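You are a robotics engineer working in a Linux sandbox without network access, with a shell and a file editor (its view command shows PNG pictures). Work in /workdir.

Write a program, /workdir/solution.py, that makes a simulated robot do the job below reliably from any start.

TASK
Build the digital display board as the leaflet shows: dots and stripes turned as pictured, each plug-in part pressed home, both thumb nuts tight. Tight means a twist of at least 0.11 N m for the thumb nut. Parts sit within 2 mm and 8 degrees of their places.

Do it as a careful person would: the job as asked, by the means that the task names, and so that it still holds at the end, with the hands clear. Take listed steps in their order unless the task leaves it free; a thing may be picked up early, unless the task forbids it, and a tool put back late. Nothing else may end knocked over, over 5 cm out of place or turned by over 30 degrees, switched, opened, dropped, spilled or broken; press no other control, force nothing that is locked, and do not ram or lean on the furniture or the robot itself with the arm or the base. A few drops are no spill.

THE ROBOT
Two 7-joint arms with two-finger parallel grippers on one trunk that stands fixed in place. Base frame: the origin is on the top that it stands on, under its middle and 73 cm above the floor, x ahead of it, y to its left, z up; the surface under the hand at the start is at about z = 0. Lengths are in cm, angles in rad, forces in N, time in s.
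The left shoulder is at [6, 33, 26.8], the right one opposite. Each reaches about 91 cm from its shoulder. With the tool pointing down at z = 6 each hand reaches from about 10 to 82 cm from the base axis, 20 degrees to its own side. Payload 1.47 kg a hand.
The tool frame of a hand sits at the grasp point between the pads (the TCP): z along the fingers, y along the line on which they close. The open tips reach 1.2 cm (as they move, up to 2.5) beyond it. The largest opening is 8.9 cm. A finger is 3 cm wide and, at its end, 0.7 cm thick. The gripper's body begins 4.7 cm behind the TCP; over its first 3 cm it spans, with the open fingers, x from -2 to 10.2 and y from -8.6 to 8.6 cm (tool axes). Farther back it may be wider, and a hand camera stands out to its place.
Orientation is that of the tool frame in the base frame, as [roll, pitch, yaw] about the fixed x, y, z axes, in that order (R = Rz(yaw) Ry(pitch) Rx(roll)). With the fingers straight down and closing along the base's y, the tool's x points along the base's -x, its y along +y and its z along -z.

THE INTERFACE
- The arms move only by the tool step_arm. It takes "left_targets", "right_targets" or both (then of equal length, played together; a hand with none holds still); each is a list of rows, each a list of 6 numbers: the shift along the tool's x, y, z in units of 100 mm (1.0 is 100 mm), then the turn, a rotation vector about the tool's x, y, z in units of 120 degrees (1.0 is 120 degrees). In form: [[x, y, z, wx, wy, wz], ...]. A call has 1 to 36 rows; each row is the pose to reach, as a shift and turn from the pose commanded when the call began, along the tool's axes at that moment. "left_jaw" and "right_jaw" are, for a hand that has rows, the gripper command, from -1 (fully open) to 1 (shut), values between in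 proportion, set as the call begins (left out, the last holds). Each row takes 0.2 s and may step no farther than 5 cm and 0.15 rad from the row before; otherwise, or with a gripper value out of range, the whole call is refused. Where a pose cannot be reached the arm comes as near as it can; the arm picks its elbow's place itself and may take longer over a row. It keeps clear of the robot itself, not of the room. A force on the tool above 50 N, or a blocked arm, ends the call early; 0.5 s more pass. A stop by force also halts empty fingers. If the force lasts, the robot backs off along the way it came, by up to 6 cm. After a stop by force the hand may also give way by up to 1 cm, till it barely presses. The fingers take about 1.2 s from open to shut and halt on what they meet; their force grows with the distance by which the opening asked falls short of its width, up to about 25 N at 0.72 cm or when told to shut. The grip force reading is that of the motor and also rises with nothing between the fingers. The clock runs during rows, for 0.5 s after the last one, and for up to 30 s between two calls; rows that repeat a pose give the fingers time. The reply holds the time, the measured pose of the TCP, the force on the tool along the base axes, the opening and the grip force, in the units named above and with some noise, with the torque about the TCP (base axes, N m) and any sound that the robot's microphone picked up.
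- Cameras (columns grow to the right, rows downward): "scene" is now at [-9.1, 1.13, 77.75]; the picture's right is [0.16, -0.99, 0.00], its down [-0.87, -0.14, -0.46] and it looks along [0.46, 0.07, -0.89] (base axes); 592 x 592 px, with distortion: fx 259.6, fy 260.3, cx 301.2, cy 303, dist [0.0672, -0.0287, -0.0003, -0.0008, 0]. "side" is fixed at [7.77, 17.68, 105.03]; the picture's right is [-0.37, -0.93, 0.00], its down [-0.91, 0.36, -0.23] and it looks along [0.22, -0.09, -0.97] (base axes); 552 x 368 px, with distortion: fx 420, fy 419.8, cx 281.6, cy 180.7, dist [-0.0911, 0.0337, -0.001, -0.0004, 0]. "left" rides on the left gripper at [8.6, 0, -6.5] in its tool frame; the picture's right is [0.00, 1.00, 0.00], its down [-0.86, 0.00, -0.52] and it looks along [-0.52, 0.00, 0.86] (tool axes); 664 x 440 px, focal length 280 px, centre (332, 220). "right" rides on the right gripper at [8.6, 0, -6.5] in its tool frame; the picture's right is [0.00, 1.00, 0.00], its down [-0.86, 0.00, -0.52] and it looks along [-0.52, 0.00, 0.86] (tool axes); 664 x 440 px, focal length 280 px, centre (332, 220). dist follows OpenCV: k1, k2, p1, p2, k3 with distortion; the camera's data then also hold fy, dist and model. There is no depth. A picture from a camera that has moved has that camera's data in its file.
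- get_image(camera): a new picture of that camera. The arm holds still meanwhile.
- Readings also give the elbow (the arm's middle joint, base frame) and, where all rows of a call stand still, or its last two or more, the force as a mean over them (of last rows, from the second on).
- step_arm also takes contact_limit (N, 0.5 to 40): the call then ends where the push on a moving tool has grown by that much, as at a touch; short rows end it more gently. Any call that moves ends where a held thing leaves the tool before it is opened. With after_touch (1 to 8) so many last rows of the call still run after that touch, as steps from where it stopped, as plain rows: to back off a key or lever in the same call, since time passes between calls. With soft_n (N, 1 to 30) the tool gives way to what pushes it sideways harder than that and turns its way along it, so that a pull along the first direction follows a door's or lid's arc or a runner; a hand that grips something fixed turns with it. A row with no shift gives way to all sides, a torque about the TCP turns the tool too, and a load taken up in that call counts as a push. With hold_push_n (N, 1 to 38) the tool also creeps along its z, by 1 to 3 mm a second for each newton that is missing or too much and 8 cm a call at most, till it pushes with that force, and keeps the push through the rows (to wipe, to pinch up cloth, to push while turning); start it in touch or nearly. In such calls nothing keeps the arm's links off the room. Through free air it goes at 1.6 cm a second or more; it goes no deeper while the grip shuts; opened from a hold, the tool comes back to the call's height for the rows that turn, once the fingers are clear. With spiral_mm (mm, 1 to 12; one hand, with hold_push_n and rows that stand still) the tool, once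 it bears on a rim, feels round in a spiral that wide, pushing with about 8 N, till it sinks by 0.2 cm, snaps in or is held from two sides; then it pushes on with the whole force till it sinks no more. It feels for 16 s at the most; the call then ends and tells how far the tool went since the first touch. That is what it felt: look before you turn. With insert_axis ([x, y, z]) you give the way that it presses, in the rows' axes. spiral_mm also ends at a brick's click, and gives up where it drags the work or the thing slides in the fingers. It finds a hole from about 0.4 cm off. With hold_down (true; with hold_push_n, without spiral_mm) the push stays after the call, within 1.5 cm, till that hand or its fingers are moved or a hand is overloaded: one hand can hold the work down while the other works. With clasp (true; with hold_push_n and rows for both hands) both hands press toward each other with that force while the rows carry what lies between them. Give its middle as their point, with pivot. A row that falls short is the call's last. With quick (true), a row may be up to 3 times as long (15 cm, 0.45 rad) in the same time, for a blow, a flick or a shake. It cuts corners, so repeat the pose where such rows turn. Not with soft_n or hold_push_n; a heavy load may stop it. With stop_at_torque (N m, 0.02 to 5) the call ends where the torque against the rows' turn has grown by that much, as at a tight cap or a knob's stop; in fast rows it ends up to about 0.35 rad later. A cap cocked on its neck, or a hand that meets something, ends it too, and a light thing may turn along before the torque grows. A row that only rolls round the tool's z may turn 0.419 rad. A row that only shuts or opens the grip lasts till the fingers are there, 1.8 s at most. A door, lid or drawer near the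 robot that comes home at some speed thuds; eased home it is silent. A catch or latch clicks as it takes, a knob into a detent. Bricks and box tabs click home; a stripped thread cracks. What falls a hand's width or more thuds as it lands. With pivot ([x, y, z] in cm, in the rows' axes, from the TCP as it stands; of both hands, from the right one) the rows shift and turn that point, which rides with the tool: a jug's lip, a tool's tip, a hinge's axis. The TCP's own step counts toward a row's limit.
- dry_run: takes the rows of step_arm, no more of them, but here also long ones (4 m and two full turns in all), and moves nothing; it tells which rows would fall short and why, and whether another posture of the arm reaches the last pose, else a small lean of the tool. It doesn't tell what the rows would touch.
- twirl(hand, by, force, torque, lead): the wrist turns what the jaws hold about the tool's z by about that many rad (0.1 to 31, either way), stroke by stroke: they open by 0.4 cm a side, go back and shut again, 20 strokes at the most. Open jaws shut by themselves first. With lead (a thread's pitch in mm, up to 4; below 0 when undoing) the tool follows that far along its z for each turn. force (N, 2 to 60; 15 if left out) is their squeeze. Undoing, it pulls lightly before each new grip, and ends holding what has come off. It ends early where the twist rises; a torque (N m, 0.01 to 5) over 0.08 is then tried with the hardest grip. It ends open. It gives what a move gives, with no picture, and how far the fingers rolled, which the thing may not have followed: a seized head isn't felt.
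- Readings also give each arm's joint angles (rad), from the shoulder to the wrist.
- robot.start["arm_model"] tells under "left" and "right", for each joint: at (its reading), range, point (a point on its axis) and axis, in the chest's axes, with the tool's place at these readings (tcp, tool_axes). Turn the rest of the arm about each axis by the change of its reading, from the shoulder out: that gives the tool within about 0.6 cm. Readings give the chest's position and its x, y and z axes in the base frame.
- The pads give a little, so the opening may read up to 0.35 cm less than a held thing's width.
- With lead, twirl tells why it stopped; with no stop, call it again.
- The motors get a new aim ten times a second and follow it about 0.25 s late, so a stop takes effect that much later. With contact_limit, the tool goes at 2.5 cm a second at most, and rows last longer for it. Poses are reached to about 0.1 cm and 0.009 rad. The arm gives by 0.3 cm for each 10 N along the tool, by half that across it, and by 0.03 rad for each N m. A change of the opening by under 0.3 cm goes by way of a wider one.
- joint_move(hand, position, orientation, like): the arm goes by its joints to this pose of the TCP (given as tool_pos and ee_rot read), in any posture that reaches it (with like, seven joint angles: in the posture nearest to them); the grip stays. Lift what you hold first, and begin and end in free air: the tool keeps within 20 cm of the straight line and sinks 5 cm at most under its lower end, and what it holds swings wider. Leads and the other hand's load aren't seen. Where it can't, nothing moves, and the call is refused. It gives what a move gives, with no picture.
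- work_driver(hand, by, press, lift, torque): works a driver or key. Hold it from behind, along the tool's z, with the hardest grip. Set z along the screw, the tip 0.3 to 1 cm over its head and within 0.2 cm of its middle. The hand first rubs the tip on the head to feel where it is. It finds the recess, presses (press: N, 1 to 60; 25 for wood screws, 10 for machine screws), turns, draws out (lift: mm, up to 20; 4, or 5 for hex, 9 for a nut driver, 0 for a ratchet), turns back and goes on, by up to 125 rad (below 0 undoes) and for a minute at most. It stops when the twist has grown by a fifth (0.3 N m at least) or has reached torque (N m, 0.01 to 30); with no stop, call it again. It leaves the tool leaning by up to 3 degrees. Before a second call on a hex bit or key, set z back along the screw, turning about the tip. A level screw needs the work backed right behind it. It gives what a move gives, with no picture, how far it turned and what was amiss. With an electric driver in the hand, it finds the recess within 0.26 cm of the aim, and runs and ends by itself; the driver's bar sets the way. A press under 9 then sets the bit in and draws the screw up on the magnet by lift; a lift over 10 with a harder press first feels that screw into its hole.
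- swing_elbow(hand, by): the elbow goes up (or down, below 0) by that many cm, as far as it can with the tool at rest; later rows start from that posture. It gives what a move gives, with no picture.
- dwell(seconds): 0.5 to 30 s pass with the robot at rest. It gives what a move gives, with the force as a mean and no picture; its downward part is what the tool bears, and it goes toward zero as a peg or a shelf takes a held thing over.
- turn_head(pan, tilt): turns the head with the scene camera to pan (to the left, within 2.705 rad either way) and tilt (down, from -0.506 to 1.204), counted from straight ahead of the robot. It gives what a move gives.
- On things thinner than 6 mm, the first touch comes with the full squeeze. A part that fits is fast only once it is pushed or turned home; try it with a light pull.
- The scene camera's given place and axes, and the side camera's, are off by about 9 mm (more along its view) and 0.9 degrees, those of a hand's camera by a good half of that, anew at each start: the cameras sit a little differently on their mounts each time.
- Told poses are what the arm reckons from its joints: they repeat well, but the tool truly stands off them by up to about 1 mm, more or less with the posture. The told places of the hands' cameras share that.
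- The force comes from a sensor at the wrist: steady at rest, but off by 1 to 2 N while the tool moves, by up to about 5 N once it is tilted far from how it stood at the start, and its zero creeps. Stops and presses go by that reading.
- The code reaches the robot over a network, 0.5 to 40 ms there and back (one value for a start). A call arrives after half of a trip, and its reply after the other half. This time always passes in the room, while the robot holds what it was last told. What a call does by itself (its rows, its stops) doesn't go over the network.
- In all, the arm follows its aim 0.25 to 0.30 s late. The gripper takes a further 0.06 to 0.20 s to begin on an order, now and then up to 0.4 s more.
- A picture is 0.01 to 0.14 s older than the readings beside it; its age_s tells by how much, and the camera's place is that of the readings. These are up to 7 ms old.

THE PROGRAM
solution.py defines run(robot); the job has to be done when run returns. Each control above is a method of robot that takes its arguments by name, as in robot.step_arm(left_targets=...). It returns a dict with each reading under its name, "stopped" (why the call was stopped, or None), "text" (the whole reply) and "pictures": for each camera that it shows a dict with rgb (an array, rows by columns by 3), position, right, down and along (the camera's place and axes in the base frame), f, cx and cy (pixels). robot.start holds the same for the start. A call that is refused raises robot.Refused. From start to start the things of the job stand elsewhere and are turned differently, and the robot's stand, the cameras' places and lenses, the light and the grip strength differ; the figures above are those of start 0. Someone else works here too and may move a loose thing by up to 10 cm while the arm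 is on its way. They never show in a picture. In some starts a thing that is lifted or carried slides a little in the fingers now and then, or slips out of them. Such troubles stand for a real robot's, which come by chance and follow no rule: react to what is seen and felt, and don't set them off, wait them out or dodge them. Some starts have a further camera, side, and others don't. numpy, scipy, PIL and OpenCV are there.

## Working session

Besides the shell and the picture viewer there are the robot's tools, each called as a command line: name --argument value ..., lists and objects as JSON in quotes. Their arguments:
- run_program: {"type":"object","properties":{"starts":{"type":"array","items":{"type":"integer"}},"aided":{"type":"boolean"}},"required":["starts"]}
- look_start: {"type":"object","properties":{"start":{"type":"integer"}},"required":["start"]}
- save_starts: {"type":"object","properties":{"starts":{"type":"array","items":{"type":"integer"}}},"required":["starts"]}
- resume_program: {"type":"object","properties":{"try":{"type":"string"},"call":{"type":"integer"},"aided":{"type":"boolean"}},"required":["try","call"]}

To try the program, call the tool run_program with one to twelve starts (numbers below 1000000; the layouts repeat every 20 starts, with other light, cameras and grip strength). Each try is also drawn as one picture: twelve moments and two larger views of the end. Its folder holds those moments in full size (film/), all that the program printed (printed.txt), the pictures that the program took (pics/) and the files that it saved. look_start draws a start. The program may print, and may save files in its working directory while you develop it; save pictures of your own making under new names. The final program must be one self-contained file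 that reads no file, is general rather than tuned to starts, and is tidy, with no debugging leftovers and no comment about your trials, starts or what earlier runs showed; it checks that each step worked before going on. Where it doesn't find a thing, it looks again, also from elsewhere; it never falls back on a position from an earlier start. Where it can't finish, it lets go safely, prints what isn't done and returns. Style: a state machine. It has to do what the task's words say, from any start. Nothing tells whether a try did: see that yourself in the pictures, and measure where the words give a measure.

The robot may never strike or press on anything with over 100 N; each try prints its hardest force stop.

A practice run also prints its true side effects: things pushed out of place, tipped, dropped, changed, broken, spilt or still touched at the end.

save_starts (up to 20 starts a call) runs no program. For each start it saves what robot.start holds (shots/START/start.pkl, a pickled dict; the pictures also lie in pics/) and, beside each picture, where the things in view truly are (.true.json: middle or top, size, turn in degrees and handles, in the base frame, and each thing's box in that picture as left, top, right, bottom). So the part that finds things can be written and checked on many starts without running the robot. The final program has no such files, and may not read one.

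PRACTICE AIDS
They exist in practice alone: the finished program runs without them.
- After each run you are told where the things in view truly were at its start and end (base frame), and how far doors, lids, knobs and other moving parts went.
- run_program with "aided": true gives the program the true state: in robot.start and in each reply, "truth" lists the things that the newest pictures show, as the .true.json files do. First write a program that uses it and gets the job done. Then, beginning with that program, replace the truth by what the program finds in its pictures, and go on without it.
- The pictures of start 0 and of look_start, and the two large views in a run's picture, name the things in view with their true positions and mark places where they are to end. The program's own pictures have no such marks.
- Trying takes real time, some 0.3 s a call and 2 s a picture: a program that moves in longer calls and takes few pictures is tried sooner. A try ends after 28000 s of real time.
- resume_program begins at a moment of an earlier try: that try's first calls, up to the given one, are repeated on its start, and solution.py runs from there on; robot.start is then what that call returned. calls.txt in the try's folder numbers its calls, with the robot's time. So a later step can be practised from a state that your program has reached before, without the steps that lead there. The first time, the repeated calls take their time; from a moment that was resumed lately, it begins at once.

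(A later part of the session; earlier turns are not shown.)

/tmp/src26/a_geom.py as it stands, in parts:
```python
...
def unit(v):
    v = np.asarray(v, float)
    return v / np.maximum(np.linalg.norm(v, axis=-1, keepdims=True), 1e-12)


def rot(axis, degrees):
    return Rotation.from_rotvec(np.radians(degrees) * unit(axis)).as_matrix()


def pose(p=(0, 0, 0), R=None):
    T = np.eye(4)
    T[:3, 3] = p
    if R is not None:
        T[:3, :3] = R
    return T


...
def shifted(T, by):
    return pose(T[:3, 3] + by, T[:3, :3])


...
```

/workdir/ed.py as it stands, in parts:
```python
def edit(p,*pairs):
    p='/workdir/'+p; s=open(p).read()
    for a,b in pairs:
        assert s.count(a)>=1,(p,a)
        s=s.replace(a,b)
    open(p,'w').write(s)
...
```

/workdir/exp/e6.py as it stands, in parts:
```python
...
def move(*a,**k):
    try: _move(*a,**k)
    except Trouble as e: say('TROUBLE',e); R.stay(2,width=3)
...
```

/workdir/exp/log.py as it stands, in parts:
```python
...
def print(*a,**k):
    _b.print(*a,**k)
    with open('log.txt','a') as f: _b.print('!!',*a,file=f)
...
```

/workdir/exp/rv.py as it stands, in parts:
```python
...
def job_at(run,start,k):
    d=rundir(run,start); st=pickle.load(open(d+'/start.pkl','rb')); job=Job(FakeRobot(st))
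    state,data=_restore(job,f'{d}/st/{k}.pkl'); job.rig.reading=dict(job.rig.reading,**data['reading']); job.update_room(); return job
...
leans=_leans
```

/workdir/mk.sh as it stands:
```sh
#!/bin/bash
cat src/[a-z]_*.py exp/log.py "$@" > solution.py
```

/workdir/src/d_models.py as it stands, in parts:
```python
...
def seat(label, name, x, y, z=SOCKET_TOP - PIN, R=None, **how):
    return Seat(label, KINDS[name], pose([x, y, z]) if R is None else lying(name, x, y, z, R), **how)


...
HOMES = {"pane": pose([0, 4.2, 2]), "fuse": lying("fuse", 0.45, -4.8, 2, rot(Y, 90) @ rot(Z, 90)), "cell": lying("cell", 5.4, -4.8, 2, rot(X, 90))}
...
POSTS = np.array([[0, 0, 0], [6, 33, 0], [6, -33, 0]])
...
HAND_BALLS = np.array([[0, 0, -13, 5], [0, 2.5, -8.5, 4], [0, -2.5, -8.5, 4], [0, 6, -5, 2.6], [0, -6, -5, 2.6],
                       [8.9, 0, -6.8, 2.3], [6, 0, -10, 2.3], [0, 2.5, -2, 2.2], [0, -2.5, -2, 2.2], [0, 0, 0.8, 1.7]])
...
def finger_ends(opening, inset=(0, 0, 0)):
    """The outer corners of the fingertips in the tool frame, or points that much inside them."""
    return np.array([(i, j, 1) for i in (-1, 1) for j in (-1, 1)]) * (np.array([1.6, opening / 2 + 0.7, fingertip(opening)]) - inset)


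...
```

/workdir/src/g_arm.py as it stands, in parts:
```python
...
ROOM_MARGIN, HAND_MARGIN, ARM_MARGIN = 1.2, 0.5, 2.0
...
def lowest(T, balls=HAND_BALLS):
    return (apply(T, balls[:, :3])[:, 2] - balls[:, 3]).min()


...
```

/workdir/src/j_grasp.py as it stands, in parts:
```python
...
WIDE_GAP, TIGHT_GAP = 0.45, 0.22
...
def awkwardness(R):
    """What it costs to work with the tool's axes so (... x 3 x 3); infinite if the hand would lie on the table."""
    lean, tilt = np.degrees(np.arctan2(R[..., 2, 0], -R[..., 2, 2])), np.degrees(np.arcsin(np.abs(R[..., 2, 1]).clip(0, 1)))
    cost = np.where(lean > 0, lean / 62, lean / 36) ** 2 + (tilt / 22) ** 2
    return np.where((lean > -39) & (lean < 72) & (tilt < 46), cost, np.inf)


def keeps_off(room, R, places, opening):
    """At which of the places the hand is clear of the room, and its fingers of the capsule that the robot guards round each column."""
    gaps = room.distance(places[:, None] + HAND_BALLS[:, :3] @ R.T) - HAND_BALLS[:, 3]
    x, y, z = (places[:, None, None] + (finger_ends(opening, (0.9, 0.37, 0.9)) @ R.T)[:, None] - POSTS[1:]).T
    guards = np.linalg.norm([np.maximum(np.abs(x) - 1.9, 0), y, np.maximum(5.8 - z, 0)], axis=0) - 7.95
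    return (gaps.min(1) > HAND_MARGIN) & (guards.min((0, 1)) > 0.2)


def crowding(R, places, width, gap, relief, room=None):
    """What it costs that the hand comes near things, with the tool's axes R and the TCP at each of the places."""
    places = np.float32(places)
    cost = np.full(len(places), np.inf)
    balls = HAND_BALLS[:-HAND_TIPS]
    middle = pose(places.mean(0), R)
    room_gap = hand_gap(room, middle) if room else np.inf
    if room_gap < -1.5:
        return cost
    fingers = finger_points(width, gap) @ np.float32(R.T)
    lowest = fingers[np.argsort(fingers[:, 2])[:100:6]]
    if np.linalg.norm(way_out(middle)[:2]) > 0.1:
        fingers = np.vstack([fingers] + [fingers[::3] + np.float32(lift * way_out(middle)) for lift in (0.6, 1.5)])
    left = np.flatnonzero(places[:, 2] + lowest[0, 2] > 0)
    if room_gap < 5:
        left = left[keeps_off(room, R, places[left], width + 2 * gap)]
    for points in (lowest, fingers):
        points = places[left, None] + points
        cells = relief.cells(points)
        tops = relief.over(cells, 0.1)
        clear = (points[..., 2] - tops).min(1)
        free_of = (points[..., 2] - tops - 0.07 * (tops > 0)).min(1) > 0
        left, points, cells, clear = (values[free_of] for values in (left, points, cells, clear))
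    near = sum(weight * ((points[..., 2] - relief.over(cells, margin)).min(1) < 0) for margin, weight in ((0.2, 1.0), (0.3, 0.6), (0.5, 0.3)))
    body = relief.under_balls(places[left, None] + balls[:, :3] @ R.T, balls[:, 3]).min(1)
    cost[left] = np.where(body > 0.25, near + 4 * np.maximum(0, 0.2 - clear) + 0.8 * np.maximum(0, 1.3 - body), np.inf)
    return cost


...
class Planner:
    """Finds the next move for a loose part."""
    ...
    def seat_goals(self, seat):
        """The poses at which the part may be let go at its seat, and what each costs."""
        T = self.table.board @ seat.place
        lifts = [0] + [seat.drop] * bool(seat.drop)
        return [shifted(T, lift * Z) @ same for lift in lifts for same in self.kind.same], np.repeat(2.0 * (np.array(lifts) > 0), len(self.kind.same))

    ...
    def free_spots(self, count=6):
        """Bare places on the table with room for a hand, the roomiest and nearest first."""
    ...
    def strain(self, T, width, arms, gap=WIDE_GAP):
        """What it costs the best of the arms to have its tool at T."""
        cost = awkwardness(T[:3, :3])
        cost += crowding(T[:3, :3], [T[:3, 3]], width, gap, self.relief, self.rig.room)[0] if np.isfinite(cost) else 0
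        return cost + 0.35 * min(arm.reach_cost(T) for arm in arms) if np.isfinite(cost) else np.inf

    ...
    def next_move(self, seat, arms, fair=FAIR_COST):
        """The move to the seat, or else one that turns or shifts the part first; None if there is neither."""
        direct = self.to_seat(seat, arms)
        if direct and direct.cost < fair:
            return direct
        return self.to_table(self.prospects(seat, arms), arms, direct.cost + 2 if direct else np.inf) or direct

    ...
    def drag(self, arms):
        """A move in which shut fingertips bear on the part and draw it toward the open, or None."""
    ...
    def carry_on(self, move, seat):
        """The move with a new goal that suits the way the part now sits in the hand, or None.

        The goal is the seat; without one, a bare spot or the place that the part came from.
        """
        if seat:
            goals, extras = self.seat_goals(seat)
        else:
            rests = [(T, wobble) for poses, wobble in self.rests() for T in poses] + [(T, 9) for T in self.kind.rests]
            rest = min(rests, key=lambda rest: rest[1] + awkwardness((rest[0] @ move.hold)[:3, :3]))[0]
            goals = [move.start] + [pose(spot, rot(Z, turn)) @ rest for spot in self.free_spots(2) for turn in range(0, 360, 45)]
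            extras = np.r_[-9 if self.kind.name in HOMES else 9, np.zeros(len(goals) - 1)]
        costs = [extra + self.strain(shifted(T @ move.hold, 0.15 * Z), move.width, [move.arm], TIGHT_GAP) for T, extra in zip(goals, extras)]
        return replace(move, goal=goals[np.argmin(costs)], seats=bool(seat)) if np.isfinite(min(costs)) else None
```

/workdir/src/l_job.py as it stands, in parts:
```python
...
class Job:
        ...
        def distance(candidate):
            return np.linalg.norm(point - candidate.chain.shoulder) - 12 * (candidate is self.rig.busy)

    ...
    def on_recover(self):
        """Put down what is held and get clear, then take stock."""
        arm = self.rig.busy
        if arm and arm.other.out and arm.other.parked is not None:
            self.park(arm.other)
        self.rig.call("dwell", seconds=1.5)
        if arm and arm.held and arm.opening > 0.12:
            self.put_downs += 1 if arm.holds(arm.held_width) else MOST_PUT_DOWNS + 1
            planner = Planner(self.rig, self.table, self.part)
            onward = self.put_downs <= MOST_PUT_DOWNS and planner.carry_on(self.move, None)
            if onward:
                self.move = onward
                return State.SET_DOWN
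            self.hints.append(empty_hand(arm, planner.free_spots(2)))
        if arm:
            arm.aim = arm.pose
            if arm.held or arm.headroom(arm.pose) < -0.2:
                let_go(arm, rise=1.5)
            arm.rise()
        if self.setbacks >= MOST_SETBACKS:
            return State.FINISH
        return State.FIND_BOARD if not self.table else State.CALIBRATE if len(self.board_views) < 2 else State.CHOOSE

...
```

```bash
cd /workdir && cat > /tmp/e.py <<'EOF'
from ed import *
s=open('src/j_grasp.py').read()
a=s.index('def keeps_off('); b=s.index('def crowding(')
s=s[:a]+'''def trespass(room, R, places, opening):
    """What it costs, at each of the places, that the hand nears the room, or its fingers the capsule that the robot guards round a column."""
    gaps = room.distance(places[:, None] + HAND_BALLS[:, :3] @ R.T) - HAND_BALLS[:, 3]
    x, y, z = (places[:, None, None] + (finger_ends(opening, (0.9, 0.37, 0.9)) @ R.T)[:, None] - POSTS[1:]).T
    spare = np.linalg.norm([np.maximum(np.abs(x) - 1.9, 0), y, np.maximum(5.8 - z, 0)], axis=0).min((0, 1)) - 7.95
    return np.where((gaps.min(1) > HAND_MARGIN) & (spare > -0.05), 8 * np.maximum(0, 0.3 - spare), np.inf)


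'''+s[b:]
open('src/j_grasp.py','w').write(s)
edit('src/j_grasp.py',
('''    left = np.flatnonzero(places[:, 2] + lowest[0, 2] > 0)
    if room_gap < 5:
        left = left[keeps_off(room, R, places[left], width + 2 * gap)]
''','''    toll = trespass(room, R, places, width + 2 * gap) if room_gap < 5 else np.zeros(len(places))
    left = np.flatnonzero((places[:, 2] + lowest[0, 2] > 0) & np.isfinite(toll))
'''),
('''0.8 * np.maximum(0, 1.3 - body), np.inf)
    return cost
''','''0.8 * np.maximum(0, 1.3 - body), np.inf)
    return cost + toll
'''))
s=open('src/j_grasp.py').read()
a=s.index('        if seat:\n            goals, extras = self.seat_goals(seat)')
s=s[:a]+'''        if seat:
            choices = [self.seat_goals(seat)]
        else:
            rests = [(T, wobble) for poses, wobble in self.rests() for T in poses] + [(T, 9) for T in self.kind.rests]
            rest = min(rests, key=lambda rest: rest[1] + awkwardness((rest[0] @ move.hold)[:3, :3]))[0]
            choices = [([pose(spot, rot(Z, turn)) @ rest for turn in range(0, 360, 45)], np.zeros(8)) for spot in self.free_spots()]
            choices.insert(0 if self.kind.name in HOMES else len(choices), ([move.start], [0]))
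        for goals, extras in choices:
            costs = [extra + self.strain(shifted(T @ move.hold, 0.15 * Z), move.width, [move.arm], TIGHT_GAP) for T, extra in zip(goals, extras)]
            if np.isfinite(min(costs)):
                return replace(move, goal=goals[np.argmin(costs)], seats=bool(seat))
        return None
'''
open('src/j_grasp.py','w').write(s)
edit('src/l_job.py',('planner.free_spots(2)','planner.free_spots()'))
EOF
./py /tmp/e.py; cat > exp/t.py <<'EOF'
from rv import *
import time
for run,start,k,post in ((38,302,291,2),):
    job=job_at(run,start,k); print(job.seat.label, job.part.middle.round(1))
    P0=job.part.pose.copy()
    for dx,turn in ((0,0),(-0.1,0),(-0.2,0),(-0.3,0),(-0.5,0),(0.5,0)):
        job.part.pose=P0; m=job.part.middle; r=unit((m-POSTS[post])*[1,1,0])
        job.part.pose=pose(m+dx*r)@pose(R=rot(Z,turn))@pose(-m)@P0
        t=time.time(); pl=Planner(job.rig,job.table,job.part); mv=pl.next_move(job.seat,job.arms)
        if mv: print(dx,turn,mv.arm.name,round(mv.cost,1),mv.width,mv.gap,leans(mv.start@mv.hold),leans(mv.goal@mv.hold),mv.seats,(mv.start@mv.hold)[:3,3].round(1),round(time.time()-t,1),pl.carry_on(mv,None).goal[:3,3])
        else: print(dx,turn,'none; drag',pl.drag(job.arms) is not None,round(time.time()-t,1))
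job=job_at(38,307,41); pl=Planner(job.rig,job.table,job.part); mv=pl.next_move(job.seat,job.arms); print(mv.arm.name,mv.cost,leans(mv.start@mv.hold))
EOF
./py exp/t.py
```

```text
right nut [ 14.6 -29.6   0.4]
0 0 left 8.0 1.8 0.45 -155/60/0 -120/60/0 True [ 15.9 -29.    2.6] 3.0 [ 32.5 -48.5   0. ]
-0.1 0 left 8.6 1.8 0.45 -155/60/0 -120/60/0 True [ 15.8 -29.    2.5] 2.4 [ 32.5 -48.5   0. ]
-0.2 0 left 9.2 1.8 0.45 -155/60/0 -120/60/0 True [ 15.8 -29.    2.6] 2.3 [ 32.5 -48.5   0. ]
-0.3 0 none; drag False 2.4
-0.5 0 none; drag False 2.5
0.5 0 left 6.3 1.8 0.45 25/-22/0 -0/-22/0 True [ 15.2 -29.3   2.9] 0.8 [29.5 34.   0. ]
left 6.694049617704826 17/15/0
```

```bash
cd /workdir && ./mk.sh exp/o.py
```

```text
(no output)
```

run_program --starts '[402,407,417,400,401,408,409,411,412,413,418,416]' --aided true

```text
start 402: the program ran to its end; ended at 2205 s after 1037 calls; force stops 0; side effects: none; picture: runs/042_start402/film.png
truly, at the start (base frame, cm): coin cell middle [19.8, -38.6, 2.0], turned -90.0 degrees; white spacer middle [33.5, -9.0, 0.9], turned -105.0 degrees; white spacer middle [33.6, -20.2, 0.9], turned -118.0 degrees; red window pane middle [28.8, -33.2, 2.1], turned -90.0 degrees; digit module middle [11.8, 13.6, 0.7], turned -40.0 degrees; digit module middle [32.7, 10.0, 0.9], turned -173.0 degrees; digit module middle [23.8, 14.2, 1.8], turned -176.0 degrees; digit module middle [30.5, 29.4, 0.7], turned 174.0 degrees; colon module middle [17.5, 32.2, 0.7], turned -112.0 degrees; long chip middle [39.4, 18.7, 0.5], turned -15.0 degrees; short chip middle [13.3, 6.9, 0.5], turned -94.0 degrees; blue capacitor middle [25.0, 28.1, 0.7], turned 84.0 degrees; brown capacitor middle [19.0, -22.3, 0.5], turned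 62.0 degrees; orange relay middle [14.3, 19.2, 0.8], turned 59.0 degrees; buzzer module middle [35.5, 4.1, 0.8], turned 94.0 degrees; white fuse middle [19.7, -33.7, 2.0], turned -90.0 degrees
truly, at the end (base frame, cm): coin cell middle [18.7, -11.3, 2.6], turned 90.0 degrees; white spacer middle [26.2, 0.1, 2.4], turned 2.0 degrees; white spacer middle [26.3, -15.6, 2.4], turned 177.0 degrees; red window pane middle [26.3, -7.8, 3.4], turned -90.0 degrees; digit module middle [26.3, -9.9, 2.4], turned -90.0 degrees; digit module middle [26.3, -12.9, 2.4], turned -90.0 degrees; digit module middle [26.3, -2.7, 2.4], turned -90.0 degrees; digit module middle [26.3, -5.6, 2.4], turned -90.0 degrees; colon module middle [26.3, -7.8, 2.4], turned -90.0 degrees; long chip middle [21.8, -2.6, 2.2], turned -90.0 degrees; short chip middle [21.8, -7.4, 2.1], turned -90.0 degrees; blue capacitor middle [21.8, -11.2, 3.0], turned -90.0 degrees; brown capacitor middle [21.8, -14.6, 2.7], turned -91.0 degrees; orange relay middle [18.7, -1.0, 2.7], turned -90.0 degrees; buzzer module middle [18.7, -4.4, 2.4], turned -90.0 degrees; white fuse middle [18.7, -7.8, 2.4], turned 90.0 degrees
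brown capacitor: there is no way to take hold of the part
buzzer: the pins point the wrong way for this grip
The board is built.
t 2205.2 pics 204 cpu 207 MB 400

start 407: the program ran to its end; ended at 1774 s after 812 calls; force stops 0; side effects: none; picture: runs/042_start407/film.png
truly, at the start (base frame, cm): coin cell middle [23.7, -42.0, 2.0], turned -89.0 degrees; white spacer middle [35.2, -13.9, 0.9], turned 10.0 degrees; white spacer middle [6.9, -8.7, 0.9], turned -138.0 degrees; red window pane middle [32.6, -36.5, 2.1], turned -89.0 degrees; digit module middle [33.8, 13.5, 0.7], turned 98.0 degrees; digit module middle [17.0, 5.5, 0.7], turned -70.0 degrees; digit module middle [34.4, 21.5, 0.7], turned -37.0 degrees; digit module middle [16.0, 11.2, 0.7], turned -173.0 degrees; colon module middle [28.9, 7.1, 0.7], turned 94.0 degrees; long chip middle [7.5, 15.1, 0.5], turned 107.0 degrees; short chip middle [13.6, 26.1, 0.5], turned -12.0 degrees; blue capacitor middle [32.9, 6.7, 0.7], turned -76.0 degrees; brown capacitor middle [34.9, -20.4, 0.5], turned 106.0 degrees; orange relay middle [19.6, 25.4, 2.0], turned -158.0 degrees; buzzer module middle [21.3, -19.7, 0.8], turned 22.0 degrees; white fuse middle [23.6, -37.1, 2.0], turned -89.0 degrees
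truly, at the end (base frame, cm): coin cell middle [18.7, -11.2, 2.6], turned 90.0 degrees; white spacer middle [26.3, -15.7, 2.4], turned -167.0 degrees; red window pane middle [26.3, -7.8, 3.4], turned -90.0 degrees; digit module middle [26.3, -10.0, 2.4], turned -90.0 degrees; digit module middle [26.3, -5.5, 2.4], turned -90.0 degrees; digit module middle [26.3, -12.9, 2.4], turned -90.0 degrees; digit module middle [26.3, -2.6, 2.4], turned -90.0 degrees; colon module middle [26.3, -7.8, 2.4], turned -90.0 degrees; long chip middle [21.8, -2.6, 2.2], turned -90.0 degrees; short chip middle [21.8, -7.4, 2.2], turned -90.0 degrees; blue capacitor middle [21.8, -11.2, 3.0], turned -91.0 degrees; brown capacitor middle [21.8, -14.6, 2.7], turned -90.0 degrees; orange relay middle [18.7, -1.0, 2.7], turned 90.0 degrees; buzzer module middle [18.7, -4.4, 2.4], turned -90.0 degrees; white fuse middle [18.7, -7.8, 2.4], turned 90.0 degrees; red button cap middle [18.7, -13.9, 2.5], turned -43.0 degrees
long chip: the left arm finds no free way to [ 8.  15.2  7.5]
The board is built.
t 1773.7 pics 161 cpu 151 MB 403

start 417: the program ran to its end; ended at 1725 s after 801 calls; force stops 0; side effects: none; picture: runs/042_start417/film.png
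truly, at the start (base frame, cm): coin cell middle [21.3, -30.8, 2.0], turned -106.0 degrees; white spacer middle [47.2, -2.9, 0.9], turned -91.0 degrees; white spacer middle [23.9, -17.4, 1.9], turned 96.0 degrees; red window pane middle [31.4, -28.2, 2.1], turned -106.0 degrees; digit module middle [43.6, 39.9, 0.7], turned -13.0 degrees; digit module middle [30.5, 38.9, 0.7], turned 23.0 degrees; digit module middle [32.4, 14.8, 0.9], turned -174.0 degrees; digit module middle [43.5, 25.0, 0.7], turned -91.0 degrees; colon module middle [20.4, 9.4, 0.7], turned 97.0 degrees; long chip middle [42.5, 32.1, 1.1], turned 32.0 degrees; short chip middle [45.8, 6.4, 0.5], turned 27.0 degrees; blue capacitor middle [35.3, 38.6, 0.7], turned -9.0 degrees; brown capacitor middle [34.7, 27.5, 2.2], turned -177.0 degrees; orange relay middle [23.3, 24.7, 1.0], turned -55.0 degrees; buzzer module middle [22.1, 33.3, 0.8], turned 58.0 degrees; white fuse middle [22.6, -26.1, 2.0], turned -106.0 degrees
truly, at the end (base frame, cm): coin cell middle [28.7, -1.3, 2.6], turned -90.0 degrees; white spacer middle [36.3, -5.7, 2.4], turned -159.0 degrees; white spacer middle [36.3, 10.1, 2.4], turned -86.0 degrees; red window pane middle [36.3, 2.2, 3.4], turned -90.0 degrees; digit module middle [36.3, 7.3, 2.4], turned -90.0 degrees; digit module middle [36.3, 0.0, 2.4], turned -90.0 degrees; digit module middle [36.3, 4.4, 2.4], turned -90.0 degrees; digit module middle [36.3, -2.9, 2.4], turned -90.0 degrees; colon module middle [36.3, 2.2, 2.4], turned 90.0 degrees; long chip middle [31.8, 7.4, 2.2], turned -90.0 degrees; short chip middle [31.8, 2.6, 2.1], turned -90.0 degrees; blue capacitor middle [31.8, -1.2, 3.0], turned -90.0 degrees; brown capacitor middle [31.8, -4.6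, 2.7], turned -89.0 degrees; orange relay middle [28.7, 9.1, 2.7], turned -90.0 degrees; buzzer module middle [28.7, 5.6, 2.4], turned -90.0 degrees; white fuse middle [28.7, 2.2, 2.4], turned -90.0 degrees
brown capacitor: the part is stuck fast
brown capacitor: the part had to be pried loose, and needs a new grip
left nut: the part slipped out of the fingers
The board is built.
t 1724.6 pics 179 cpu 149 MB 406

start 400: the program ran to its end; ended at 1733 s after 914 calls; force stops 0; side effects: none; picture: runs/042_start400/film.png
truly, at the start (base frame, cm): coin cell middle [29.8, -28.6, 2.0], turned -90.0 degrees; white spacer middle [18.3, 11.7, 0.9], turned -7.0 degrees; white spacer middle [11.2, -3.2, 0.9], turned -91.0 degrees; red window pane middle [38.8, -23.2, 2.1], turned -90.0 degrees; digit module middle [40.1, 38.7, 0.7], turned 132.0 degrees; digit module middle [30.6, 32.3, 1.8], turned 131.0 degrees; digit module middle [31.3, 44.1, 0.7], turned 129.0 degrees; digit module middle [22.3, 16.5, 0.7], turned 103.0 degrees; colon module middle [46.2, 40.4, 0.7], turned 153.0 degrees; long chip middle [19.3, 21.4, 0.5], turned -153.0 degrees; short chip middle [44.6, 12.5, 0.5], turned 86.0 degrees; blue capacitor middle [25.1, 36.6, 0.7], turned -178.0 degrees; brown capacitor middle [23.9, 9.3, 0.5], turned 118.0 degrees; orange relay middle [31.7, 37.8, 1.0], turned 57.0 degrees; buzzer module middle [45.2, 5.3, 0.8], turned -37.0 degrees; white fuse middle [29.7, -23.7, 2.0], turned -90.0 degrees
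truly, at the end (base frame, cm): coin cell middle [28.7, -1.3, 2.6], turned -90.0 degrees; white spacer middle [36.3, 10.2, 2.4], turned -178.0 degrees; white spacer middle [36.3, -5.6, 2.4], turned -177.0 degrees; red window pane middle [36.3, 2.2, 3.4], turned -90.0 degrees; digit module middle [36.3, -2.9, 2.4], turned -90.0 degrees; digit module middle [36.3, 4.4, 2.4], turned -90.0 degrees; digit module middle [36.3, 7.3, 2.4], turned -90.0 degrees; digit module middle [36.3, 0.1, 2.4], turned -90.0 degrees; colon module middle [36.3, 2.2, 2.4], turned 90.0 degrees; long chip middle [31.8, 7.5, 2.2], turned -90.0 degrees; short chip middle [31.8, 2.7, 2.1], turned -89.0 degrees; blue capacitor middle [31.8, -1.1, 3.0], turned -90.0 degrees; brown capacitor middle [31.8, -4.6, 2.7], turned -91.0 degrees; orange relay middle [28.7, 9.0, 2.7], turned 90.0 degrees; buzzer module middle [28.7, 5.6, 2.4], turned 90.0 degrees; white fuse middle [28.7, 2.1, 2.4], turned 90.0 degrees
buzzer: the pins point the wrong way for this grip
right nut: the part slipped out of the fingers
right nut: the part slipped out of the fingers
right nut: there is no room to press the part
right nut: no nut is in sight
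right nut: no nut is in sight
right nut: no nut is in sight
right nut: no nut is in sight
right nut: no nut is in sight
Not done: right nut
t 1733.5 pics 216 cpu 160 MB 408

start 401: the program ran to its end; ended at 1829 s after 838 calls; force stops 0; side effects: none; picture: runs/042_start401/film.png
truly, at the start (base frame, cm): coin cell middle [24.8, -33.6, 2.0], turned -90.0 degrees; white spacer middle [26.0, -38.9, 0.9], turned -79.0 degrees; white spacer middle [29.4, -42.0, 0.9], turned 77.0 degrees; red window pane middle [33.8, -28.3, 2.1], turned -90.0 degrees; digit module middle [34.1, 33.9, 0.7], turned 66.0 degrees; digit module middle [40.3, 33.0, 0.7], turned -16.0 degrees; digit module middle [40.5, -4.2, 0.7], turned -143.0 degrees; digit module middle [20.7, 24.7, 0.8], turned 116.0 degrees; colon module middle [23.4, 10.5, 0.7], turned -121.0 degrees; long chip middle [35.5, 11.7, 0.8], turned -37.0 degrees; short chip middle [17.5, -8.7, 0.5], turned 46.0 degrees; blue capacitor middle [17.3, 10.0, 0.6], turned 128.0 degrees; brown capacitor middle [14.5, 20.2, 0.5], turned -10.0 degrees; orange relay middle [43.6, 21.7, 1.0], turned 55.0 degrees; buzzer module middle [18.5, 16.6, 0.8], turned 12.0 degrees; white fuse middle [24.7, -28.7, 2.0], turned -90.0 degrees
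truly, at the end (base frame, cm): coin cell middle [23.7, -6.3, 2.6], turned -91.0 degrees; white spacer middle [31.3, -10.7, 2.4], turned 97.0 degrees; white spacer middle [31.2, 5.1, 2.4], turned -98.0 degrees; red window pane middle [31.3, -2.8, 3.4], turned -90.0 degrees; digit module middle [31.3, -5.0, 2.4], turned -90.0 degrees; digit module middle [31.3, -0.6, 2.4], turned -90.0 degrees; digit module middle [31.3, 2.3, 2.4], turned -90.0 degrees; digit module middle [31.3, -7.8, 2.4], turned -90.0 degrees; colon module middle [31.3, -2.8, 2.4], turned 90.0 degrees; long chip middle [26.8, 2.4, 2.2], turned -90.0 degrees; short chip middle [26.8, -2.4, 2.1], turned -90.0 degrees; blue capacitor middle [26.8, -6.2, 3.0], turned -89.0 degrees; brown capacitor middle [26.8, -9.6, 2.7], turned -89.0 degrees; orange relay middle [23.7, 4.0, 2.7], turned -90.0 degrees; buzzer module middle [23.7, 0.6, 2.4], turned -90.0 degrees; white fuse middle [23.7, -3.0, 2.4], turned 90.0 degrees
The board is built.
t 1829.4 pics 188 cpu 153 MB 400

start 408: the program ran to its end; ended at 1601 s after 774 calls; force stops 0; side effects: none; picture: runs/042_start408/film.png
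truly, at the start (base frame, cm): coin cell middle [29.0, -32.7, 2.0], turned -91.0 degrees; white spacer middle [23.0, -12.7, 0.9], turned 95.0 degrees; white spacer middle [19.4, -27.0, 0.9], turned 170.0 degrees; red window pane middle [38.1, -27.5, 2.1], turned -91.0 degrees; digit module middle [29.8, 35.7, 0.7], turned 21.0 degrees; digit module middle [45.8, 34.4, 0.7], turned -178.0 degrees; digit module middle [33.5, 11.7, 0.9], turned 112.0 degrees; digit module middle [43.4, 13.0, 0.7], turned -16.0 degrees; colon module middle [22.3, 0.2, 0.7], turned -79.0 degrees; long chip middle [24.8, 13.6, 0.5], turned -87.0 degrees; short chip middle [44.4, 18.6, 0.5], turned 90.0 degrees; blue capacitor middle [38.7, 34.4, 0.7], turned -121.0 degrees; brown capacitor middle [23.6, 9.8, 0.5], turned 10.0 degrees; orange relay middle [22.1, 30.0, 1.0], turned -9.0 degrees; buzzer module middle [42.0, -6.6, 0.8], turned 110.0 degrees; white fuse middle [29.0, -27.8, 2.0], turned -91.0 degrees
truly, at the end (base frame, cm): coin cell middle [28.7, -6.2, 2.6], turned -90.0 degrees; white spacer middle [36.3, 5.1, 2.4], turned -85.0 degrees; white spacer middle [36.3, -10.7, 2.4], turned -174.0 degrees; red window pane middle [36.3, -2.7, 3.4], turned -90.0 degrees; digit module middle [36.3, -5.0, 2.4], turned -90.0 degrees; digit module middle [36.3, -0.5, 2.4], turned -90.0 degrees; digit module middle [36.3, -7.9, 2.4], turned -90.0 degrees; digit module middle [36.3, 2.3, 2.4], turned -90.0 degrees; colon module middle [36.3, -2.8, 2.4], turned 90.0 degrees; long chip middle [31.8, 2.4, 2.2], turned -90.0 degrees; short chip middle [31.8, -2.4, 2.1], turned -90.0 degrees; blue capacitor middle [31.8, -6.2, 3.0], turned -89.0 degrees; brown capacitor middle [31.8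, -9.5, 2.7], turned -87.0 degrees; orange relay middle [28.7, 4.1, 2.7], turned -90.0 degrees; buzzer module middle [28.7, 0.6, 2.4], turned -90.0 degrees; white fuse middle [28.7, -2.8, 2.4], turned 90.0 degrees
The board is built.
t 1601.1 pics 170 cpu 121 MB 402

start 409: the program ran to its end; ended at 1479 s after 854 calls; force stops 0; side effects: d red is still touched; picture: runs/042_start409/film.png
truly, at the start (base frame, cm): coin cell middle [20.9, -34.0, 2.0], turned -93.0 degrees; white spacer middle [37.4, 10.8, 0.9], turned -37.0 degrees; white spacer middle [16.4, -5.4, 0.9], turned 61.0 degrees; red window pane middle [30.2, -29.1, 2.1], turned -93.0 degrees; digit module middle [17.8, 22.2, 0.7], turned 6.0 degrees; digit module middle [20.1, 28.0, 0.7], turned -102.0 degrees; digit module middle [40.8, 24.1, 0.7], turned 13.0 degrees; digit module middle [27.4, 29.4, 1.8], turned -24.0 degrees; colon module middle [39.2, 17.6, 0.7], turned -52.0 degrees; long chip middle [17.1, 8.9, 0.5], turned 5.0 degrees; short chip middle [19.1, -1.8, 0.5], turned -22.0 degrees; blue capacitor middle [34.6, 39.7, 0.7], turned -151.0 degrees; brown capacitor middle [38.4, -2.8, 0.5], turned -90.0 degrees; orange relay middle [24.6, 36.5, 1.0], turned -69.0 degrees; buzzer module middle [28.3, 13.5, 1.8], turned -70.0 degrees; white fuse middle [21.1, -29.1, 2.0], turned -93.0 degrees
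truly, at the end (base frame, cm): coin cell middle [23.7, -6.3, 2.5], turned 90.0 degrees; white spacer middle [37.4, 10.8, 0.9], turned -37.0 degrees; white spacer middle [16.4, -5.4, 0.9], turned 61.0 degrees; red window pane middle [30.2, -29.1, 2.1], turned -93.0 degrees; digit module middle [31.3, -4.9, 2.4], turned -90.0 degrees; digit module middle [31.3, -7.9, 2.4], turned -90.0 degrees; digit module middle [31.3, 2.3, 2.4], turned -90.0 degrees; digit module middle [31.3, -0.6, 2.4], turned -90.0 degrees; colon module middle [31.3, -2.8, 2.4], turned 90.0 degrees; long chip middle [26.8, 2.4, 2.2], turned -90.0 degrees; short chip middle [26.8, -2.4, 2.1], turned -90.0 degrees; blue capacitor middle [26.8, -6.2, 3.0], turned -89.0 degrees; brown capacitor middle [26.8, -9.5, 2.7], turned -90.0 degrees; orange relay middle [23.7, 4.0, 2.7], turned 90.0 degrees; buzzer module middle [23.7, 0.6, 2.4], turned 89.0 degrees; white fuse middle [23.7, -3.0, 2.4], turned 90.0 degrees
digit 3: the right arm finds no free way to [20.  20.1  7.5]
brown capacitor: the pins point the wrong way for this grip
buzzer: the pins point the wrong way for this grip
solution.py:1282: UserWarning: Gimbal lock detected. Setting third angle to zero since it is not possible to uniquely determine all angles.
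  return any(map(self._swing, [*postures, *[path[-1] for path in paths[good] if self._safe(path)]]))
red cap: the part slipped out of the fingers
red cap: no red cap is in sight
red cap: no red cap is in sight
red cap: no red cap is in sight
red cap: no red cap is in sight
red cap: no red cap is in sight
Not done: red cap, yellow cap, left spacer, right spacer, pane, left nut, right nut
t 1478.8 pics 185 cpu 165 MB 407

start 411: the program ran to its end; ended at 1684 s after 760 calls; force stops 0; side effects: none; picture: runs/042_start411/film.png
truly, at the start (base frame, cm): coin cell middle [29.8, -28.6, 2.0], turned -90.0 degrees; white spacer middle [38.6, -36.2, 0.9], turned -125.0 degrees; white spacer middle [48.1, -19.4, 0.9], turned -173.0 degrees; red window pane middle [38.8, -23.2, 2.1], turned -90.0 degrees; digit module middle [21.6, 31.5, 0.7], turned -99.0 degrees; digit module middle [25.1, 37.7, 0.7], turned 6.0 degrees; digit module middle [23.1, 0.3, 0.7], turned 47.0 degrees; digit module middle [43.2, 16.2, 0.7], turned -13.0 degrees; colon module middle [24.0, 10.1, 0.7], turned -125.0 degrees; long chip middle [14.7, 20.8, 0.5], turned 81.0 degrees; short chip middle [43.4, 24.6, 0.5], turned 99.0 degrees; blue capacitor middle [37.3, 33.9, 2.5], turned 83.0 degrees; brown capacitor middle [30.5, 27.7, 1.9], turned 165.0 degrees; orange relay middle [43.4, 31.7, 1.0], turned 110.0 degrees; buzzer module middle [42.8, 41.4, 0.8], turned 109.0 degrees; white fuse middle [29.7, -23.7, 2.0], turned -90.0 degrees
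truly, at the end (base frame, cm): coin cell middle [28.7, -1.2, 2.6], turned -90.0 degrees; white spacer middle [36.4, -5.6, 2.4], turned -106.0 degrees; white spacer middle [36.4, 10.2, 2.4], turned 113.0 degrees; red window pane middle [36.4, 2.3, 3.4], turned -90.0 degrees; digit module middle [36.3, -2.8, 2.4], turned -90.0 degrees; digit module middle [36.3, 0.1, 2.4], turned -90.0 degrees; digit module middle [36.3, 7.4, 2.4], turned -90.0 degrees; digit module middle [36.3, 4.5, 2.4], turned -90.0 degrees; colon module middle [36.3, 2.3, 2.4], turned 90.0 degrees; long chip middle [31.8, 7.5, 2.2], turned -90.0 degrees; short chip middle [31.8, 2.7, 2.2], turned -90.0 degrees; blue capacitor middle [31.8, -1.1, 3.0], turned -90.0 degrees; brown capacitor middle [31.8, -4.5, 2.7], turned -86.0 degrees; orange relay middle [28.7, 9.1, 2.7], turned -90.0 degrees; buzzer module middle [28.7, 5.7, 2.4], turned -90.0 degrees; white fuse middle [28.7, 2.1, 2.4], turned 90.0 degrees
buzzer: the pins point the wrong way for this grip
The board is built.
t 1683.5 pics 167 cpu 108 MB 401

start 412: the program ran to its end; ended at 1579 s after 954 calls; force stops 0; side effects: none; picture: runs/042_start412/film.png
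truly, at the start (base frame, cm): coin cell middle [17.8, -36.1, 2.0], turned -94.0 degrees; white spacer middle [32.5, -41.9, 0.9], turned 9.0 degrees; white spacer middle [14.4, -16.2, 0.9], turned -32.0 degrees; red window pane middle [27.1, -31.3, 2.1], turned -94.0 degrees; digit module middle [15.1, 13.5, 0.7], turned 79.0 degrees; digit module middle [34.2, 13.3, 0.7], turned -18.0 degrees; digit module middle [22.0, 26.2, 1.8], turned -148.0 degrees; digit module middle [17.6, 32.0, 1.2], turned -118.0 degrees; colon module middle [22.4, 14.0, 1.5], turned -178.0 degrees; long chip middle [22.4, 41.4, 0.5], turned 177.0 degrees; short chip middle [32.8, 5.3, 0.5], turned 67.0 degrees; blue capacitor middle [26.8, 28.9, 1.6], turned -26.0 degrees; brown capacitor middle [25.9, 34.0, 0.5], turned 70.0 degrees; orange relay middle [11.3, 20.8, 1.0], turned 69.0 degrees; buzzer module middle [13.2, -10.6, 0.8], turned -51.0 degrees; white fuse middle [18.0, -31.2, 2.0], turned -94.0 degrees
truly, at the end (base frame, cm): coin cell middle [17.7, -36.1, 2.0], turned -94.0 degrees; white spacer middle [32.5, -41.9, 0.9], turned 9.0 degrees; white spacer middle [14.4, -16.2, 0.9], turned -32.0 degrees; red window pane middle [27.1, -31.3, 2.1], turned -94.0 degrees; digit module middle [26.3, 2.4, 2.4], turned -90.0 degrees; digit module middle [26.3, -0.6, 2.4], turned -90.0 degrees; digit module middle [26.3, -5.0, 2.4], turned -90.0 degrees; digit module middle [26.3, -7.9, 2.4], turned -90.0 degrees; colon module middle [26.3, -2.8, 2.4], turned -90.0 degrees; long chip middle [21.8, 2.4, 2.2], turned -90.0 degrees; short chip middle [21.8, -2.4, 2.1], turned -90.0 degrees; blue capacitor middle [21.8, -6.2, 3.0], turned -90.0 degrees; brown capacitor middle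 [21.8, -9.6, 2.7], turned -89.0 degrees; orange relay middle [18.7, 4.0, 2.7], turned 90.0 degrees; buzzer module middle [18.7, 0.7, 2.6], turned -94.0 degrees; white fuse middle [18.7, -2.8, 2.4], turned 90.0 degrees
buzzer: the pins point the wrong way for this grip
buzzer: the part does not go in
cell: there is no way to take hold of the part
Not done: cell, red cap, yellow cap, left spacer, right spacer, pane, left nut, right nut
t 1578.9 pics 245 cpu 212 MB 407

start 413: the program ran to its end; ended at 1700 s after 771 calls; force stops 0; side effects: none; picture: runs/042_start413/film.png
truly, at the start (base frame, cm): coin cell middle [29.7, -42.4, 2.0], turned -96.0 degrees; white spacer middle [25.0, -43.5, 0.9], turned 173.0 degrees; white spacer middle [24.0, -37.0, 0.9], turned 86.0 degrees; red window pane middle [39.2, -38.0, 2.1], turned -96.0 degrees; digit module middle [43.2, -0.1, 0.7], turned 116.0 degrees; digit module middle [22.0, -11.0, 0.7], turned 119.0 degrees; digit module middle [23.5, 22.7, 0.7], turned 108.0 degrees; digit module middle [25.4, 11.4, 0.7], turned 12.0 degrees; colon module middle [43.0, 9.6, 0.7], turned -9.0 degrees; long chip middle [40.6, 24.5, 0.5], turned -175.0 degrees; short chip middle [29.0, 20.7, 1.5], turned 159.0 degrees; blue capacitor middle [45.1, 21.0, 0.7], turned -162.0 degrees; brown capacitor middle [22.4, 4.4, 0.5], turned -87.0 degrees; orange relay middle [36.9, 0.1, 1.0], turned 79.0 degrees; buzzer module middle [46.3, -5.1, 0.8], turned -11.0 degrees; white fuse middle [30.2, -37.5, 2.0], turned -96.0 degrees
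truly, at the end (base frame, cm): coin cell middle [28.7, -16.2, 2.6], turned 90.0 degrees; white spacer middle [36.2, -4.8, 2.4], turned 96.0 degrees; white spacer middle [36.3, -20.7, 2.4], turned -171.0 degrees; red window pane middle [36.3, -12.8, 3.4], turned -90.0 degrees; digit module middle [36.3, -10.6, 2.4], turned -90.0 degrees; digit module middle [36.3, -7.7, 2.4], turned -90.0 degrees; digit module middle [36.3, -17.9, 2.4], turned -90.0 degrees; digit module middle [36.3, -15.0, 2.4], turned -90.0 degrees; colon module middle [36.3, -12.8, 2.4], turned -90.0 degrees; long chip middle [31.8, -7.6, 2.2], turned -90.0 degrees; short chip middle [31.8, -12.4, 2.1], turned -90.0 degrees; blue capacitor middle [31.8, -16.2, 3.0], turned -89.0 degrees; brown capacitor middle [31.8, -19.6, 2.7], turned -90.0 degrees; orange relay middle [28.7, -6.0, 2.7], turned 90.0 degrees; buzzer module middle [28.7, -9.4, 2.4], turned -90.0 degrees; white fuse middle [28.7, -12.8, 2.4], turned -90.0 degrees
blue capacitor: the pins point the wrong way for this grip
The board is built.
t 1699.8 pics 170 cpu 151 MB 399

start 418: the program ran to its end; ended at 1663 s after 771 calls; force stops 0; side effects: none; picture: runs/042_start418/film.png
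truly, at the start (base frame, cm): coin cell middle [29.8, -38.6, 2.0], turned -90.0 degrees; white spacer middle [30.2, -42.2, 1.9], turned -138.0 degrees; white spacer middle [48.0, -10.7, 0.9], turned -59.0 degrees; red window pane middle [38.8, -33.2, 2.1], turned -90.0 degrees; digit module middle [31.0, 31.6, 0.7], turned 124.0 degrees; digit module middle [21.3, 6.2, 0.7], turned -114.0 degrees; digit module middle [41.9, 3.0, 0.7], turned -12.0 degrees; digit module middle [25.5, 24.0, 0.7], turned 81.0 degrees; colon module middle [24.0, 19.4, 0.7], turned -26.0 degrees; long chip middle [34.3, 12.7, 1.5], turned 24.0 degrees; short chip middle [10.2, -0.9, 0.5], turned -177.0 degrees; blue capacitor middle [24.6, -6.1, 0.6], turned 44.0 degrees; brown capacitor middle [34.8, -22.3, 0.5], turned 179.0 degrees; orange relay middle [45.8, 16.9, 1.0], turned 114.0 degrees; buzzer module middle [47.5, 22.0, 0.8], turned -162.0 degrees; white fuse middle [29.7, -33.7, 2.0], turned -90.0 degrees
truly, at the end (base frame, cm): coin cell middle [28.7, -11.3, 2.6], turned -90.0 degrees; white spacer middle [36.3, -15.6, 2.4], turned -167.0 degrees; white spacer middle [36.3, 0.2, 2.4], turned 55.0 degrees; red window pane middle [36.3, -7.8, 3.4], turned -90.0 degrees; digit module middle [36.3, -5.5, 2.4], turned -89.0 degrees; digit module middle [36.3, -2.7, 2.4], turned -90.0 degrees; digit module middle [36.3, -10.0, 2.4], turned -90.0 degrees; digit module middle [36.3, -12.9, 2.4], turned -90.0 degrees; colon module middle [36.3, -7.8, 2.4], turned -90.0 degrees; long chip middle [31.8, -2.6, 2.2], turned -90.0 degrees; short chip middle [31.8, -7.4, 2.1], turned -90.0 degrees; blue capacitor middle [31.8, -11.2, 3.0], turned -90.0 degrees; brown capacitor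 middle [31.8, -14.6, 2.7], turned -88.0 degrees; orange relay middle [28.7, -1.0, 2.7], turned -90.0 degrees; buzzer module middle [28.7, -4.4, 2.4], turned 90.0 degrees; white fuse middle [28.7, -7.8, 2.4], turned -90.0 degrees
blue capacitor: the left arm did not get through: stopped in row 1 (left hand): the arm was blocked (forearm on something outside); the commanded pose is now the measured one
buzzer: the pins point the wrong way for this grip
The board is built.
t 1663.4 pics 171 cpu 161 MB 397

start 416: the program ran to its end; ended at 1969 s after 921 calls; force stops 0; side effects: none; picture: runs/042_start416/film.png
truly, at the start (base frame, cm): coin cell middle [19.8, -38.6, 2.0], turned -90.0 degrees; white spacer middle [9.0, -11.2, 0.9], turned -59.0 degrees; white spacer middle [40.1, -46.9, 0.9], turned 89.0 degrees; red window pane middle [28.8, -33.2, 2.1], turned -90.0 degrees; digit module middle [29.6, 5.7, 0.7], turned -66.0 degrees; digit module middle [33.9, -5.8, 0.7], turned -107.0 degrees; digit module middle [27.7, 33.1, 0.7], turned -55.0 degrees; digit module middle [12.3, 12.8, 0.7], turned 160.0 degrees; colon module middle [35.5, 30.1, 0.7], turned -80.0 degrees; long chip middle [36.9, 16.4, 0.5], turned 64.0 degrees; short chip middle [6.2, -5.9, 0.5], turned -21.0 degrees; blue capacitor middle [15.0, 23.8, 0.7], turned -98.0 degrees; brown capacitor middle [10.8, -19.4, 0.5], turned 164.0 degrees; orange relay middle [33.9, -13.3, 1.0], turned 176.0 degrees; buzzer module middle [15.1, -20.4, 0.8], turned -54.0 degrees; white fuse middle [19.7, -33.7, 2.0], turned -90.0 degrees
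truly, at the end (base frame, cm): coin cell middle [18.7, -11.2, 2.6], turned 90.0 degrees; white spacer middle [26.4, -15.6, 2.4], turned 108.0 degrees; white spacer middle [26.3, 0.2, 2.4], turned -85.0 degrees; red window pane middle [26.4, -7.7, 3.4], turned -90.0 degrees; digit module middle [26.3, -5.5, 2.4], turned -90.0 degrees; digit module middle [26.3, -12.8, 2.4], turned -90.0 degrees; digit module middle [26.3, -9.9, 2.4], turned -90.0 degrees; digit module middle [26.3, -2.6, 2.4], turned -89.0 degrees; colon module middle [26.3, -7.7, 2.4], turned -90.0 degrees; long chip middle [21.8, -2.6, 2.2], turned -90.0 degrees; short chip middle [21.8, -7.4, 2.1], turned -90.0 degrees; blue capacitor middle [21.8, -11.2, 3.0], turned -89.0 degrees; brown capacitor middle [21.8, -14.6, 2.7], turned -90.0 degrees; orange relay middle [18.7, -1.0, 2.7], turned -90.0 degrees; buzzer module middle [18.7, -4.4, 2.4], turned -90.0 degrees; white fuse middle [18.7, -7.9, 2.4], turned 90.0 degrees
brown capacitor: the right arm did not get through: it fell short
buzzer: the pins point the wrong way for this grip
yellow cap: the left arm finds no free way to [ 15.5 -19.7   7.6]
The board is built.
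t 1968.7 pics 183 cpu 175 MB 400
```

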